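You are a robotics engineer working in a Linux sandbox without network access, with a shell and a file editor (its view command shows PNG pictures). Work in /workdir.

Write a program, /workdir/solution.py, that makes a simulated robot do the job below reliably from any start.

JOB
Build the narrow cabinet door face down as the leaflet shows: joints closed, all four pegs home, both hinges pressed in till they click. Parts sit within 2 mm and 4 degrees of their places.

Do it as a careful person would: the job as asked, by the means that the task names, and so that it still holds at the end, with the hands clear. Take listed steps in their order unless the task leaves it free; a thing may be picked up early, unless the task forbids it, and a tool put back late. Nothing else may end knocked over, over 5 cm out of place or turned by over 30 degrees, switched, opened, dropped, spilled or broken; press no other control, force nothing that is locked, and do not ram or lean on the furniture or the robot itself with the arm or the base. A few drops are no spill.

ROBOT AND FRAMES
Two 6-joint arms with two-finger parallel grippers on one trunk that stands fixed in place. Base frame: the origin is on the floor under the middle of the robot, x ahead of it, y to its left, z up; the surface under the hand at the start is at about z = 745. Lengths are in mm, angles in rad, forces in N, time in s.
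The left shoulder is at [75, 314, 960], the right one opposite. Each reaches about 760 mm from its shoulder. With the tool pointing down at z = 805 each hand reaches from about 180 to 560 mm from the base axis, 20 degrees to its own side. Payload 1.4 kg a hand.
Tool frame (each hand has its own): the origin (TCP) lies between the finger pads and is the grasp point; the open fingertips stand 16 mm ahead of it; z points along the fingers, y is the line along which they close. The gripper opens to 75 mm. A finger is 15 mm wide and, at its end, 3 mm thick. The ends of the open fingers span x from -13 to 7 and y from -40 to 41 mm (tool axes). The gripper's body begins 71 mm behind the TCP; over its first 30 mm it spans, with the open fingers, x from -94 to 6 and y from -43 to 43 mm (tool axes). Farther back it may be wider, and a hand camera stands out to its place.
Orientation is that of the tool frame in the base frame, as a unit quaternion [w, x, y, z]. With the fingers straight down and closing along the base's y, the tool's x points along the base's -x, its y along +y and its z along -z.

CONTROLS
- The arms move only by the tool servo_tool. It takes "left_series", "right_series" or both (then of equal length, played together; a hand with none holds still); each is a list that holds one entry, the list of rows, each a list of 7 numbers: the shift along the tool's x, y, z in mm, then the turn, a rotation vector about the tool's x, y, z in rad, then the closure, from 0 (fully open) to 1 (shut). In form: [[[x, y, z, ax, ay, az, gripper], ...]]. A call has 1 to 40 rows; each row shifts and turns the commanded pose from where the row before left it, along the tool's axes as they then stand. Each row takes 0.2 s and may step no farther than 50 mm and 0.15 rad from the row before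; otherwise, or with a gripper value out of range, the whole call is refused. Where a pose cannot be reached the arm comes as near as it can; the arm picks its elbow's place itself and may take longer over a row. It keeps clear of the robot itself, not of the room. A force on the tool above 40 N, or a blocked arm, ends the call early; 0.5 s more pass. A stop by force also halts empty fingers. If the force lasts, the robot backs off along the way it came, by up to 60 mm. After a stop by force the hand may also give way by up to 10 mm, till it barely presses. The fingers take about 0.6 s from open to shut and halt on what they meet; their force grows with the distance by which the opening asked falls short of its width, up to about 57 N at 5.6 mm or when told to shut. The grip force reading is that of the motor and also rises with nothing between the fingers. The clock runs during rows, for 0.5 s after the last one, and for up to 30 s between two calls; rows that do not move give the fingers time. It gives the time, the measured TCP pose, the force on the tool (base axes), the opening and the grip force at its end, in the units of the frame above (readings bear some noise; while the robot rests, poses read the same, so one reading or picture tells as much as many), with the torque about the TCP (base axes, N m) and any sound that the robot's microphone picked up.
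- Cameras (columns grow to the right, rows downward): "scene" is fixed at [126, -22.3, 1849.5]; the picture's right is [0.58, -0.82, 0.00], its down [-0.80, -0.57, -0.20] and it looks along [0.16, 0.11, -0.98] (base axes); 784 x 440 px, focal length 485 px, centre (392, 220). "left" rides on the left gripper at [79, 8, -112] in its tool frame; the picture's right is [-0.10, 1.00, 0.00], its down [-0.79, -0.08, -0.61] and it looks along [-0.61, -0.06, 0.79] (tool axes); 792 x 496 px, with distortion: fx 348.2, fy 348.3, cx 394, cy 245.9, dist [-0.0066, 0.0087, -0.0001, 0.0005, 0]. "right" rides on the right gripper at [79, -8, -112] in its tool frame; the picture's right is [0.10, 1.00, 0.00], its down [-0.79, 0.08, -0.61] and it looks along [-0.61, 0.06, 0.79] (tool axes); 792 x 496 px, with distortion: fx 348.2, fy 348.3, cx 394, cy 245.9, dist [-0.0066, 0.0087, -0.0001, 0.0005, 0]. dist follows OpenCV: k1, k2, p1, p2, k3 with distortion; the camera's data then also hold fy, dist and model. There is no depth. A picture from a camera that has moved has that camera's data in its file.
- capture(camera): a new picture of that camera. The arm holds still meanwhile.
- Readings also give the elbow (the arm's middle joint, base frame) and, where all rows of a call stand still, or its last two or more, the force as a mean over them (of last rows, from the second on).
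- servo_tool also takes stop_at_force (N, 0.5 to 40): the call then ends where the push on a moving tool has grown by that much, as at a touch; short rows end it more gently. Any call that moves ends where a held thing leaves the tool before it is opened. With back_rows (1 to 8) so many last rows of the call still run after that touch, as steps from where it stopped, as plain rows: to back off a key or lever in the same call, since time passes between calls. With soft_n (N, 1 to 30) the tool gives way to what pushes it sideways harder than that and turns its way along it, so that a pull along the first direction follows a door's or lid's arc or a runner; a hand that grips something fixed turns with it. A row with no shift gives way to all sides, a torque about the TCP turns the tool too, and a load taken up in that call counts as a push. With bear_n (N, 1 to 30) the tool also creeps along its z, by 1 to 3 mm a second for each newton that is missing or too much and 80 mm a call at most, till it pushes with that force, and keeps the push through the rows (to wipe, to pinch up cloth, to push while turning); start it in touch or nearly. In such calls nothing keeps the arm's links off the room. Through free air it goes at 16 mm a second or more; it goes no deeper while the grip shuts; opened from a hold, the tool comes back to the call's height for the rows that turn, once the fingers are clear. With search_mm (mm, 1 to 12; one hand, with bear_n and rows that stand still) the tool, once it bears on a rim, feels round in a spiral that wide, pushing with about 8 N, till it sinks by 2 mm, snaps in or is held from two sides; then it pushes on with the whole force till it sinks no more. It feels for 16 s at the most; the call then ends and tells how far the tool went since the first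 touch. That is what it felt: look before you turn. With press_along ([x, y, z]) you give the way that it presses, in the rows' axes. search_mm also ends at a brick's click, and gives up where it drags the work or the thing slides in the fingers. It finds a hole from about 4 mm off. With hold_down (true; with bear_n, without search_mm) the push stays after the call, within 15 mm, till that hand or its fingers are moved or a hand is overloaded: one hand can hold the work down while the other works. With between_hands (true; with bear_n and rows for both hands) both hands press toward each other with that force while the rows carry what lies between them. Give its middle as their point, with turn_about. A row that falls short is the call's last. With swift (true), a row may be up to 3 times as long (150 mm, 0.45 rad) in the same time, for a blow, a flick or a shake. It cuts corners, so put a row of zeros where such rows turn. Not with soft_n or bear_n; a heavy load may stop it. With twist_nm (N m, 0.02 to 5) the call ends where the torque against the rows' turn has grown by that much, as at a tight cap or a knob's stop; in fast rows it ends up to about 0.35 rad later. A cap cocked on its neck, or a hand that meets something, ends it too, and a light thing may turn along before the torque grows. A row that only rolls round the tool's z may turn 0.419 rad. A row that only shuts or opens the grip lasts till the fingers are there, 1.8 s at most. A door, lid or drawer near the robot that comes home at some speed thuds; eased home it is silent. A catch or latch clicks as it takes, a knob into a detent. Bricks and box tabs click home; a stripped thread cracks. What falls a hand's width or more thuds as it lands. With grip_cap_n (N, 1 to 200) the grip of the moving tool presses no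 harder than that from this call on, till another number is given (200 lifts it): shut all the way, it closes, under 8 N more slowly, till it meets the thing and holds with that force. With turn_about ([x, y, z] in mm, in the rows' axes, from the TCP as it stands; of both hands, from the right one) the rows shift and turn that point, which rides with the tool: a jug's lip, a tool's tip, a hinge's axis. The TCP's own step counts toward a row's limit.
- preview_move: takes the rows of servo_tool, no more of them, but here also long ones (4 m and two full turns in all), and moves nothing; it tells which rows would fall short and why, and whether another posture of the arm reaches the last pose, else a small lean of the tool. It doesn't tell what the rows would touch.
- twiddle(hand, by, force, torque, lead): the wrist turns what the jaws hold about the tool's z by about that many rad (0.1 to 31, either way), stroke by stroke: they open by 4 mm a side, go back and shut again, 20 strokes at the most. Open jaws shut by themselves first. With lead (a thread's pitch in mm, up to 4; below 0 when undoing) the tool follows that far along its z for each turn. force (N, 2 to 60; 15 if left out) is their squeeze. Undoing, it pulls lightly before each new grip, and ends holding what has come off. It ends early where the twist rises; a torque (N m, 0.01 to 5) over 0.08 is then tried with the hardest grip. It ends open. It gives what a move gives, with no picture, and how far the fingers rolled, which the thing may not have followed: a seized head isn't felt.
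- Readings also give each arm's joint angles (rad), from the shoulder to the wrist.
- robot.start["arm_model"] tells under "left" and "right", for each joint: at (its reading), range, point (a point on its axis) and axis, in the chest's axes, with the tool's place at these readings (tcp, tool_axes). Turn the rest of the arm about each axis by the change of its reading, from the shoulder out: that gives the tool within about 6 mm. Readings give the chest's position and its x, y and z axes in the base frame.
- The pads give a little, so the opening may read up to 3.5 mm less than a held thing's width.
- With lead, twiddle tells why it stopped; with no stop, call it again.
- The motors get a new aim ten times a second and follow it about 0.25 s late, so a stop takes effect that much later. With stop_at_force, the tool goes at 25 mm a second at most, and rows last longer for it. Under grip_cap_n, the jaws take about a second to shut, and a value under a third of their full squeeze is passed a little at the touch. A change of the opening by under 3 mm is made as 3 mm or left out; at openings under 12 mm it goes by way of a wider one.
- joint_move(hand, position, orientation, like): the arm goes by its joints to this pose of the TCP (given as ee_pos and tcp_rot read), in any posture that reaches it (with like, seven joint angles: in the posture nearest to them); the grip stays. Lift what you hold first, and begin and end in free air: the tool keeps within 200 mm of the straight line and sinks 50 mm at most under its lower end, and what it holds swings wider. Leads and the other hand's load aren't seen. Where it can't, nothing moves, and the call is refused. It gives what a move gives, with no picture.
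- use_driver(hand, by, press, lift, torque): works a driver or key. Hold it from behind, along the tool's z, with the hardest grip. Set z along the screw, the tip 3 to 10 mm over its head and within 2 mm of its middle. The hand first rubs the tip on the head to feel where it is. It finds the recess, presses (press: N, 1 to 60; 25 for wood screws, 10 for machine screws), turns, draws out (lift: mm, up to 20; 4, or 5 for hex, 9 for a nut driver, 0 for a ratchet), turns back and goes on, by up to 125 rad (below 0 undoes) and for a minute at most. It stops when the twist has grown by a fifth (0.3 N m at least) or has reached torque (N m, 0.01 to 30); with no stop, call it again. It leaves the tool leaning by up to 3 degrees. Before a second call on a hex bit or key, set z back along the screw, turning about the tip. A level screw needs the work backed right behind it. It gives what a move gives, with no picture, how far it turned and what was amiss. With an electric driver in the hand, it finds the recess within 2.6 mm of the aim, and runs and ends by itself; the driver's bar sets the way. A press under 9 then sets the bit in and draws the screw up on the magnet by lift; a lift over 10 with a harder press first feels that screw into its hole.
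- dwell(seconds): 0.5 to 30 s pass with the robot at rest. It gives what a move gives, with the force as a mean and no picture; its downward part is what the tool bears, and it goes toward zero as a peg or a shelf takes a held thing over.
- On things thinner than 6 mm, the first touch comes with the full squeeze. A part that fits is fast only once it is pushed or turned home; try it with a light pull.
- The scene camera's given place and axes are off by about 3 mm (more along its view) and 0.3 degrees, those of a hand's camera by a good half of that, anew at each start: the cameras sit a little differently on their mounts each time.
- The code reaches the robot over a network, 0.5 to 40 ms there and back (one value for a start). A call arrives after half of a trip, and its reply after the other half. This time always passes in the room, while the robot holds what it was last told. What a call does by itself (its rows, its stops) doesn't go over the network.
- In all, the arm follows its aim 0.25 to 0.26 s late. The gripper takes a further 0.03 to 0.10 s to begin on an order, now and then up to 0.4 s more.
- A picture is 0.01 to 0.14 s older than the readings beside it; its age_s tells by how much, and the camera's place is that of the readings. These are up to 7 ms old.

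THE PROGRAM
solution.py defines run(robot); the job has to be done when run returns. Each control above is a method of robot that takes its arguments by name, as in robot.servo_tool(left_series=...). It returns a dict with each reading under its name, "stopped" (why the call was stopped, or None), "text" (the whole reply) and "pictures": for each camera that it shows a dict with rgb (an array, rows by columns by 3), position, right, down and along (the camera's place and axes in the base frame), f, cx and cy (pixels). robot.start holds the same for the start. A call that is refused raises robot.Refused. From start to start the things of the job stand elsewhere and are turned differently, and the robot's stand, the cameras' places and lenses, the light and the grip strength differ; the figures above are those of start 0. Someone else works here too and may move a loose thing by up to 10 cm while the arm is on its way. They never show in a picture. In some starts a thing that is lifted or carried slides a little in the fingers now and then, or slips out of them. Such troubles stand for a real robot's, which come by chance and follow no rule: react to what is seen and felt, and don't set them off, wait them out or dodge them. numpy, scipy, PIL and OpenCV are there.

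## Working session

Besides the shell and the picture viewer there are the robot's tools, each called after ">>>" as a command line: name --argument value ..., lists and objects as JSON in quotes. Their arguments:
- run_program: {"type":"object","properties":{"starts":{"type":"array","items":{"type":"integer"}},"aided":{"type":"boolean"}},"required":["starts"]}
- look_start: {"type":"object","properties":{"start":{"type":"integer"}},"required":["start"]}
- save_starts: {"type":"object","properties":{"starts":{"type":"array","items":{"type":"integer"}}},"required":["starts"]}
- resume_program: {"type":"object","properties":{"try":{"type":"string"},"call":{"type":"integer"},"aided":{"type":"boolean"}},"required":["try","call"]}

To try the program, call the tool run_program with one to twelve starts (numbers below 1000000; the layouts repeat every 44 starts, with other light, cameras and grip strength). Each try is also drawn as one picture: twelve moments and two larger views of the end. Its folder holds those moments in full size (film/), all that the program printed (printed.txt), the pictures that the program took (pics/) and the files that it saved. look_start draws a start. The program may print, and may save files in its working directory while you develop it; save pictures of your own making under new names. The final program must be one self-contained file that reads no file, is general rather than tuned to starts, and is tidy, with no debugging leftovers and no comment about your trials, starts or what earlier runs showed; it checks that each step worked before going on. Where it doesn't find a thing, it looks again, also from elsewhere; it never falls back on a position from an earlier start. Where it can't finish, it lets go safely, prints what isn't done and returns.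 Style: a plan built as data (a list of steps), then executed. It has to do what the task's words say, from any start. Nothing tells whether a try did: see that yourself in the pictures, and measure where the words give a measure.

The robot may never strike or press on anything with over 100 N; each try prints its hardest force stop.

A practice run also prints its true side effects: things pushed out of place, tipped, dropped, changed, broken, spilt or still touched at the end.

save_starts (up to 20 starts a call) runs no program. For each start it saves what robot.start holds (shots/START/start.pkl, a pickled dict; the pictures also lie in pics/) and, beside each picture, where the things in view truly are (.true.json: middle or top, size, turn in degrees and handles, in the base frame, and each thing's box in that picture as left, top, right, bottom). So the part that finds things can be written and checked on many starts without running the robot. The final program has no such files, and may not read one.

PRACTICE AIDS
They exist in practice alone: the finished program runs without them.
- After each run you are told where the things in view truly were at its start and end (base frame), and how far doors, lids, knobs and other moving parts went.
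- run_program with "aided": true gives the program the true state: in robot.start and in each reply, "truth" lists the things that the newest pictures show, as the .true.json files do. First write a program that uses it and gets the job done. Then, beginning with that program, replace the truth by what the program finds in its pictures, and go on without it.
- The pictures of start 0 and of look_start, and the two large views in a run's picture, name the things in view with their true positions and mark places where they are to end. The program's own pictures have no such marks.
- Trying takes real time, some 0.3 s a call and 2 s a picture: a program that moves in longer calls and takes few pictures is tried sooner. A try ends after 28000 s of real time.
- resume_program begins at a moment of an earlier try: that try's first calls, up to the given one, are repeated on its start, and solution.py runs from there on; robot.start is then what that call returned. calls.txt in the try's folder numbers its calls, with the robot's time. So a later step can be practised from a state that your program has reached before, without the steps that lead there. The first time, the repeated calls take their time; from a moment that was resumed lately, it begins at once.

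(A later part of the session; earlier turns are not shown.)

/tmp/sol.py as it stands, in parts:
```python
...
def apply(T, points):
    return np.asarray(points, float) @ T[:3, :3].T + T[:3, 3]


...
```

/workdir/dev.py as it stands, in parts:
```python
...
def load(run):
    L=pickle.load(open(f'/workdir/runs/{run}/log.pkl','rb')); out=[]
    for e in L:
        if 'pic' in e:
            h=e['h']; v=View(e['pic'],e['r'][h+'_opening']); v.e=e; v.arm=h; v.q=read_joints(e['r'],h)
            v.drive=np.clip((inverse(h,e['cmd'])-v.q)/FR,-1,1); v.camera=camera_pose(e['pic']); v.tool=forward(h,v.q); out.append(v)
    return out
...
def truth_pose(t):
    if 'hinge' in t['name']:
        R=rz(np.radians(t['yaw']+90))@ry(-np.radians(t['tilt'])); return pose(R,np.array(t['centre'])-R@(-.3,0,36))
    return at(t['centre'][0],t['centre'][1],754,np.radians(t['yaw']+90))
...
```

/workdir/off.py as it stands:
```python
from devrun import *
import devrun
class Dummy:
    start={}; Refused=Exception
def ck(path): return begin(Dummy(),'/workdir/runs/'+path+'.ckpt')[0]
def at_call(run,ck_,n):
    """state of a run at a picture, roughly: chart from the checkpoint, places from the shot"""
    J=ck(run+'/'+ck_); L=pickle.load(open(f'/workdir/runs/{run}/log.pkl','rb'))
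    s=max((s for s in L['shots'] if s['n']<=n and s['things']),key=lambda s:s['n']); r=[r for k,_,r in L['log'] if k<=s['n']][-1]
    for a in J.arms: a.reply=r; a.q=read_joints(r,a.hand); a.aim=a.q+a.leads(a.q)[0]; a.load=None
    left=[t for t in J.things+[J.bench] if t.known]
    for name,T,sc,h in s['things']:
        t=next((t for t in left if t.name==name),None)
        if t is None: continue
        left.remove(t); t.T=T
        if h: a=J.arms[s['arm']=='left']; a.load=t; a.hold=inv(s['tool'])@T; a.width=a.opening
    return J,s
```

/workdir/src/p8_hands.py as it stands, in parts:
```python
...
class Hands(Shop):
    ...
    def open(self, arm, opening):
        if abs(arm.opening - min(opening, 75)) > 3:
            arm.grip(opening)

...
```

View /workdir/v/a.png

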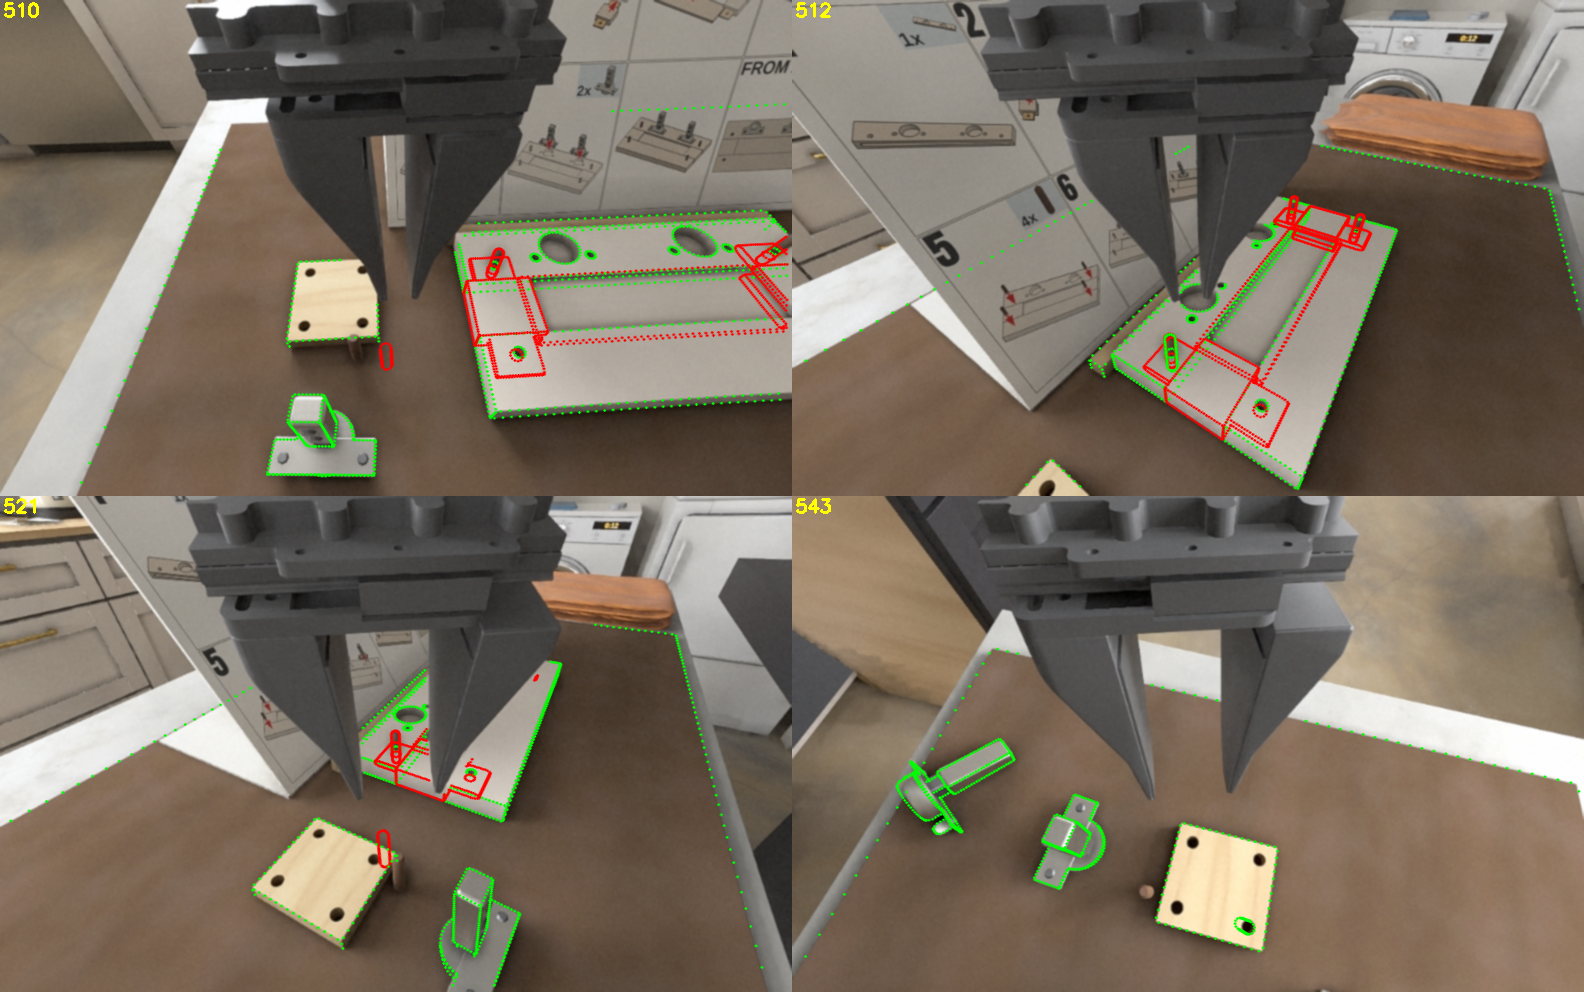

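```bash
cd /workdir; cat src/p3_vision.py
```

```text
from p2_shapes import *
# ---------------------------------------------------------------- pictures


def camera_pose(picture):
    U, _, V = np.linalg.svd(np.c_[picture['right'], picture['down'], picture['along']])
    return pose(U @ V, picture['position'])


class View:
    """A hand camera's picture, with the places of the camera and of the hand that hides a part of it."""

    def __init__(self, picture, opening):
        self.focal = np.array([picture['f'], picture.get('fy', picture['f'])])
        self.centre = np.array([picture['cx'], picture['cy']])
        self.distortion = np.array(picture.get('dist', np.zeros(5)), float)
        self.colour = cv2.GaussianBlur(picture['rgb'].astype(np.float32), (0, 0), 0.8)
        self.grey = self.colour @ np.float32([0.3, 0.3, 0.4])
        self.tint = self.colour @ np.float32([1, 0, -1]) - self.grey * (self.colour.mean((0, 1)) @ np.float32([0.5, 0, -0.5]) / self.grey.mean())
        self.slopes = slopes(self.grey, 1.5)
        self.hand = hand_body(opening).solids[:3]
        self.camera = self.tool = np.eye(4)

    @property
    def eye(self):
        return self.camera[:3, 3]

    def project(self, points):
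        C = apply(inv(self.camera), points)
        x, y = C[..., 0] / np.maximum(C[..., 2], 1), C[..., 1] / np.maximum(C[..., 2], 1)
        k1, k2, p1, p2, k3 = self.distortion
        r = np.minimum(x * x + y * y, 2.5)
        g = 1 + r * (k1 + r * (k2 + r * k3))
        bent = [x * g + 2 * p1 * x * y + p2 * (r + 2 * x * x), y * g + p1 * (r + 2 * y * y) + 2 * p2 * x * y]
        return np.stack(bent, -1) * self.focal + self.centre

    def rays(self, pixels):
        K = np.array([[self.focal[0], 0, self.centre[0]], [0, self.focal[1], self.centre[1]], [0, 0, 1]])
        flat = cv2.undistortPoints(np.array(pixels, float).reshape(-1, 1, 2), K, self.distortion)[:, 0]
        return unit(np.c_[flat, np.ones(len(flat))] @ self.camera[:3, :3].T)

    def shows(self, points, others=(), grow=1.5):
        """Which points lie in the picture, behind neither the hand nor the other (place, solids)."""
        pixels = self.project(points)
        ok = ((pixels > 4) & (pixels < np.array(self.grey.shape[::-1]) - 5)).all(1)
        ok &= (points - self.eye) @ self.camera[:3, 2] > 15
        for T, solids in [(self.tool, self.hand), *others]:
            local = inv(T)
            for s in solids:
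                ok[ok] = ~s.hides(apply(local, self.eye), apply(local, points[ok]), grow - (solids is self.hand))
        return ok

    def sample(self, pixels, image=None):
        pixels = np.float32(pixels)
        return cv2.remap(self.grey if image is None else image, pixels[..., 0], pixels[..., 1], cv2.INTER_LINEAR,
                         borderMode=cv2.BORDER_REPLICATE)


def slopes(grey, blur, soft=3.0):
    """The gradient of a picture, with strong edges cut down to length one."""
    grey = cv2.GaussianBlur(grey, (0, 0), blur)
    G = np.stack([cv2.Sobel(grey, cv2.CV_32F, 1, 0), cv2.Sobel(grey, cv2.CV_32F, 0, 1)], -1) / 8
    return G / (np.linalg.norm(G, axis=2, keepdims=True) + soft)


def contour(view, shape, T, others=()):
    """The shape's edge points in view: indices, pixels, normals, whether these point to the light, and their share of all."""
    index, light = shape.seen_from(apply(inv(T), view.eye))
    points = apply(T, shape.edge[index])
    ok = view.shows(points, others)
    index, light, points = index[ok], light[ok], points[ok]
    pixels = view.project(points)
    along = view.project(points + 0.2 * shape.tangent[index] @ T[:3, :3].T) - pixels
    normals = unit(along[:, ::-1] * (1, -1))
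    side = ((view.project(points + 0.2 * light @ T[:3, :3].T) - pixels) * normals).sum(1)
    signed = (abs(side) > 1e-4) & (shape.bright | (shape.kind[index] == Shape.HOLE))
    return index, pixels, normals * np.where(side < 0, -1, 1)[:, None], signed, ok.sum() / max(1, len(ok))


def nearest_edges(view, pixels, normals, signed, reach):
    """For each point, how far along its normal the picture has an edge, and how strong that is."""
    steps = np.arange(-reach - 1.5, reach + 1.6, 0.5)
    line = pixels[:, None] + steps[None, :, None] * normals[:, None]
    profile, tint = view.sample(line), view.sample(line, view.tint)
    scale = np.sqrt((profile[:, 4:] + profile[:, :-4]) / 200 + 0.15)
    rise, change = (profile[:, 4:] - profile[:, :-4]) / scale, (tint[:, 4:] - tint[:, :-4]) / scale
    rise, steps = np.where(signed[:, None], np.maximum(rise, -0.25 * rise), np.hypot(rise, change)), steps[2:-2]
    middle = rise[:, 1:-1]
    peaks = (middle >= rise[:, :-2]) & (middle > rise[:, 2:])
    merit = np.where(peaks, middle / (middle + 25) * np.exp(-0.5 * (steps[1:-1] / (0.8 * reach)) ** 2), 0)
    k, rows = merit.argmax(1) + 1, np.arange(len(pixels))
    a, b, c = rise[rows, k - 1], rise[rows, k], rise[rows, k + 1]
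    offset = steps[k] + 0.25 * np.clip((a - c) / np.minimum(a - 2 * b + c, -1e-6), -2, 2)
    return offset, np.where(merit.max(1) > 0, b, 0)


def balance(normals):
    """Weights that give each direction of edge about the same say."""
    weights = 1 / (((normals @ normals.T) ** 16).sum(1) + 0.06 * len(normals))
    return weights / weights.sum()


class Fit:
    """A shape's place in a picture; info and pull are the curvature and the slope of the edges' evidence there.

    The score is the share of its edge points that the picture bears out; merit asks for edges of all
    directions, and trust also for most of the shape to be in view.
    """

    def __init__(self, T, score=0.0, merit=0.0, count=0, shown=0.0, info=np.zeros((6, 6)), pull=np.zeros(6)):
        self.T, self.score, self.count, self.shown, self.info, self.pull = T, score, count, shown, info, pull
        self.merit, self.trust = merit, merit * (0.4 + 0.6 * shown)


def refine(view, shape, T, prior, spread, others=(), reaches=(7, 5, 3, 2, 2)):
    """Draws the shape from T onto the picture's edges, held to prior by the covariance spread."""
    held = np.zeros((7, 7))
    held[:6, :6], held[6, 6] = np.linalg.inv(spread), 16.0
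    bloom = 0.0
    for reach in reaches:
        index, pixels, normals, signed, shown = contour(view, shape, T, others)
        if len(index) < 12:
            return Fit(T)
        offset, rise = nearest_edges(view, pixels, normals, signed, reach)
        strength = np.clip((rise / shape.contrast - 4) / 16, 0, 1)
        found = pixels + offset[:, None] * normals
        for _ in range(3):
            points = apply(T, shape.edge[index])
            pixels = view.project(points)
            moves = np.stack([((view.project(points + 0.1 * axis) - pixels) * normals).sum(1) * 10 for axis in np.eye(3)], 1)
            J = np.c_[moves, np.cross(points - T[:3, 3], moves), -1.0 * signed]
            miss = ((found - pixels) * normals).sum(1) + bloom * signed
            weight = 0.4 * strength / (1 + (miss / (0.22 * reach)) ** 2) ** 2
            H = J.T @ (J * weight[:, None])
            step = np.linalg.solve(H + held, J.T @ (weight * miss) - held @ np.r_[gap(prior, T), bloom])
            T, bloom = nudge(T, step), bloom + step[6]
    agreed = strength * np.exp(-0.5 * (miss - J @ step) ** 2 / (0.65 + 0.1 * (moves ** 2).sum(1)))
    info = H[:6, :6] - np.outer(H[:6, 6], H[6, :6]) / (H[6, 6] + held[6, 6])
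    return Fit(T, agreed.mean(), agreed @ balance(normals), len(index), shown, info, held[:6, :6] @ gap(prior, T))


def slide(view, shape, T, reach, others=(), keep=2, share=0.0):
    """The best matches, as (merit, place), of the shape shifted across the picture by up to reach pixels."""
    index, pixels, normals, signed, shown = contour(view, shape, T, others)
    if len(index) < 12 or shown < share:
        return []
    some = np.unique(np.linspace(0, len(index) - 1, 140).astype(int))
    u, v = np.round(pixels[some]).astype(int).T[:, :, None, None]
    shifts = np.arange(-reach, reach + 1, 2)
    height, width = view.grey.shape
    G = view.slopes[np.clip(v + shifts[:, None], 0, height - 1), np.clip(u + shifts, 0, width - 1)]
    n = np.float32(normals[some])[:, None, None]
    match = G[..., 0] * n[..., 0] + G[..., 1] * n[..., 1]
    merit = np.tensordot(balance(normals[some]), np.where(signed[some, None, None], np.maximum(match, 0), match) ** 2, 1)
    rows, columns = np.nonzero(merit >= cv2.dilate(merit, np.ones((5, 5))))
    middle = apply(T, shape.edge[index].mean(0))
    pixel, matches = view.project(middle), []
    for k in np.argsort(-merit[rows, columns])[:keep]:
        a, b = view.rays([pixel, pixel + (shifts[columns[k]], shifts[rows[k]])])
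        matches.append((merit[rows[k], columns[k]], pose(T[:3, :3], T[:3, 3] + (b - a) * np.linalg.norm(middle - view.eye))))
    return matches


def locate(view, shape, guesses, spread, reach, others=(), keep=3):
    """The best fit of the shape near any of the guessed places."""
    matches = [(merit, T, guess) for guess in guesses for merit, T in slide(view, shape, guess, reach, others, min(keep, 3))]
    fits = [refine(view, shape, T, guess, spread, others) for _, T, guess in sorted(matches, key=lambda m: -m[0])[:keep]]
    return max(fits, key=lambda fit: fit.score, default=Fit(guesses[0]))


def sight_mount(start, hand):
    """The camera in the tool frame, corrected by where it sees its own fingers."""
    opening = start[hand + '_opening']
    view = View(start['pictures'][hand], opening)
    view.camera, view.hand = inv(forward(hand, read_joints(start, hand))) @ camera_pose(start['pictures'][hand]), []
    fingers = Outline([(FINGER_OUTLINE + (0, opening / 2, 0)) * (1, s, 1) for s in (1, -1)])
    spread = variances(2.5, 2.5, 2.5, 0.003, 0.003, 0.003)
    fit = locate(view, fingers, [at(-0.55 * d, 0, 0.83 * d) for d in range(-6, 7, 2)], spread, 16, (), 7)
    fit = refine(view, fingers, fit.T, np.eye(4), spread, (), (3, 2))
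    return inv(fit.T) @ view.camera if fit.score > 0.5 else view.camera


def variances(*sigmas):
    return np.diag(np.square(np.array(sigmas, float)))
```

```bash
cd /workdir; cat dev.py | grep -A16 'def truth_pose'; python3 - <<'EOF'
from off import *
import gc
for r in (112,123,39,23,2,18,4,8,15,93,37,11):
    L=pickle.load(open(f'runs/042_start{r}/log.pkl','rb')); B=None; seen={}
    for s in L['shots']:
        for t in s['truth'] or []:
            if B is None and 'bored' in t['name']: B=truth_pose(t)
        for t in s['truth'] or []:
            if 'peg' in t['name'] and B is not None:
                c=apply(inv(B),t['centre']).round()
                if abs(c[2]-18)<1 and t['tilt']<3 and min(np.hypot(*(c[:2]-p)) for p in PEG_STORE)<2.5: continue
                if abs(abs(c[1])-124)<9 and t['tilt']<9 and min(abs(c[0]+7),abs(c[0]+83))<5: continue
                seen.setdefault((tuple(c.astype(int).tolist()),t['tilt']),[]).append(s['n'])
    print(r,[(k,v[0],v[-1],len(v)) for k,v in seen.items() if len(v)>=3 and k[0][2]<38]); del L; gc.collect()
EOF
```

```text
def truth_pose(t):
    if 'hinge' in t['name']:
        R=rz(np.radians(t['yaw']+90))@ry(-np.radians(t['tilt'])); return pose(R,np.array(t['centre'])-R@(-.3,0,36))
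    return at(t['centre'][0],t['centre'][1],754,np.radians(t['yaw']+90))
def draw(view,items,scale=1,crop=None,gamma=0.8,flip=True):
    im=(255*(np.clip(view.colour[:,:,::-1],0,255)/255.)**gamma).astype(np.uint8)
    x0=y0=0
    if crop is not None:
        x0,y0,x1,y1=[int(c) for c in crop]; im=cv2.copyMakeBorder(im,300,300,300,300,0)[y0+300:y1+300,x0+300:x1+300]
    im=cv2.resize(im,None,fx=scale,fy=scale,interpolation=cv2.INTER_CUBIC)
    for shape,T,col in items:
        idx,uv,n,sg,_=contour(view,shape,T)
        for u in (uv-(x0,y0)+0.5)*scale-0.5: cv2.circle(im,(int(u[0]*16),int(u[1]*16)),12,col,-1,cv2.LINE_AA,4)
    return im[::-1,::-1].copy() if flip else im
112 [(((-73, 239, 18), 0), 510, 669, 51)]
123 [(((37, 263, 4), 90), 298, 778, 47), (((-209, 59, 18), 0), 416, 423, 3), (((-93, -180, 18), 0), 662, 673, 4), (((37, 262, 4), 90), 668, 974, 75), (((-91, -181, 18), 0), 813, 819, 3), (((-90, -182, 18), 0), 832, 974, 50)]
39 [(((-144, 118, 4), 90), 718, 1006, 84), (((-209, 2, 18), 0), 746, 753, 3)]
23 [(((-49, 249, 16), 90), 401, 715, 127), (((-12, 170, 18), 0), 592, 715, 49), (((1, 217, 18), 0), 647, 715, 27), (((-13, 266, 30), 0), 684, 715, 13)]
2 [(((-37, 234, 16), 90), 459, 785, 98)]
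18 [(((34, 152, 32), 0), 390, 674, 70), (((-210, 60, 18), 0), 490, 497, 3), (((-70, 122, 23), 90), 729, 751, 9), (((-91, 133, 23), 90), 760, 765, 3), (((-83, 122, 21), 180), 803, 830, 4), (((-84, 122, 21), 180), 872, 1000, 18)]
4 []
8 []
15 []
93 []
37 [(((-212, 61, 18), 0), 500, 507, 3), (((-210, 58, 18), 0), 568, 579, 4), (((-162, 52, 4), 90), 588, 651, 14), (((-46, 180, 18), 0), 615, 633, 6), (((-54, 118, 23), 90), 642, 723, 22), (((-133, 178, 4), 90), 664, 670, 3), (((-83, -126, 21), 180), 713, 1087, 48), (((-83, -118, 21), 180), 1104, 1120, 4)]
11 []
```

```bash
cd /workdir; ls; cat cfg.py; wc -c src/*.py
```

```text
__pycache__
build.py
cfg.py
dev.py
devrun.py
ed.py
jl.py
kin.py
mk_hinge.py
mont.py
multi.py
nt.sh
off.py
old
pg.py
pics
replay.py
runs
shapes.py
shots
show.py
solution.py
src
start0
stops.py
stub.py
t.py
t2.py
t_cap.py
t_close.py
t_cov.py
t_dims.py
t_drop.py
t_fing.py
t_flip.py
t_force.py
t_fric.py
t_fric2.py
t_fric3.py
t_fric4.py
t_gauge.py
t_groove.py
t_hinge.py
t_lying.py
t_margin.py
t_n3.py
t_noise.py
t_noise2.py
t_peg.py
t_peg2.py
t_peg3.py
t_plan.py
t_push.py
t_room.py
t_slid.py
t_survey.py
t_turn.py
t_zoom.py
tr.py
truth.py
tt.py
two.sh
v
vis.py
CKPT=None; STEPS=range(12)
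import numpy as np, devrun
def setup(J):
    """practice only: lets go of things in mid carry, to exercise the recovery"""
    tap=J.robot; tap.limit=2200
    rng=np.random.default_rng(int(abs(tap.start['right_ee_pos'][0]*1000+tap.start['left_ee_pos'][1]*10))+SEED); done={}
    cross=type(J).cross; armed=[None]
    def cross_(self,arm,*a,**k):
        t=arm.load
        armed[0]=arm if t and not t.joined and done.get(t,0)<2 and sum(done.values())<7 and rng.random()<P[t.name] else None
        try: return cross(self,arm,*a,**k)
        finally: armed[0]=None
    type(J).cross=cross_
    real=tap.r
    class R:
        start=real.start; Refused=real.Refused
        def __getattr__(s,n): return getattr(real,n)
        def servo_tool(s,**k):
            arm=armed[0]; key=arm and arm.hand+'_series'
            if not arm or key not in k or len(k[key][0])<7: return real.servo_tool(**k)
            armed[0]=None; done[arm.load]=done.get(arm.load,0)+1
            rows=k[key][0]; i=int(rng.integers(1,len(rows)-3)); c=max(0,1-(arm.opening+8)/75)
            note('DROP',arm.load.name,i,len(rows))
            real.servo_tool(**{key:[rows[:i]+[r[:6]+[c] for r in rows[i:i+3]]+[[0.]*6+[c]]*2]})
            r=dict(real.servo_tool(**{key:[[[0.]*6+[1.]]*4]})); r['stopped']='injected: the held thing left the tool'; return r
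    tap.r=R()
SEED=1
P={'rail':.3,'panel':.35,'plain stile':.35,'bored stile':.3,'hinge':.35,'peg':.2}
  5397 src/p1_geometry.py
  9473 src/p2_shapes.py
  9973 src/p3_vision.py
  6658 src/p4_chart.py
 12603 src/p5_arm.py
 27570 src/p6_shop.py
  3867 src/p7_parts.py
 21014 src/p8_hands.py
 24328 src/p9_job.py
120883 total
```

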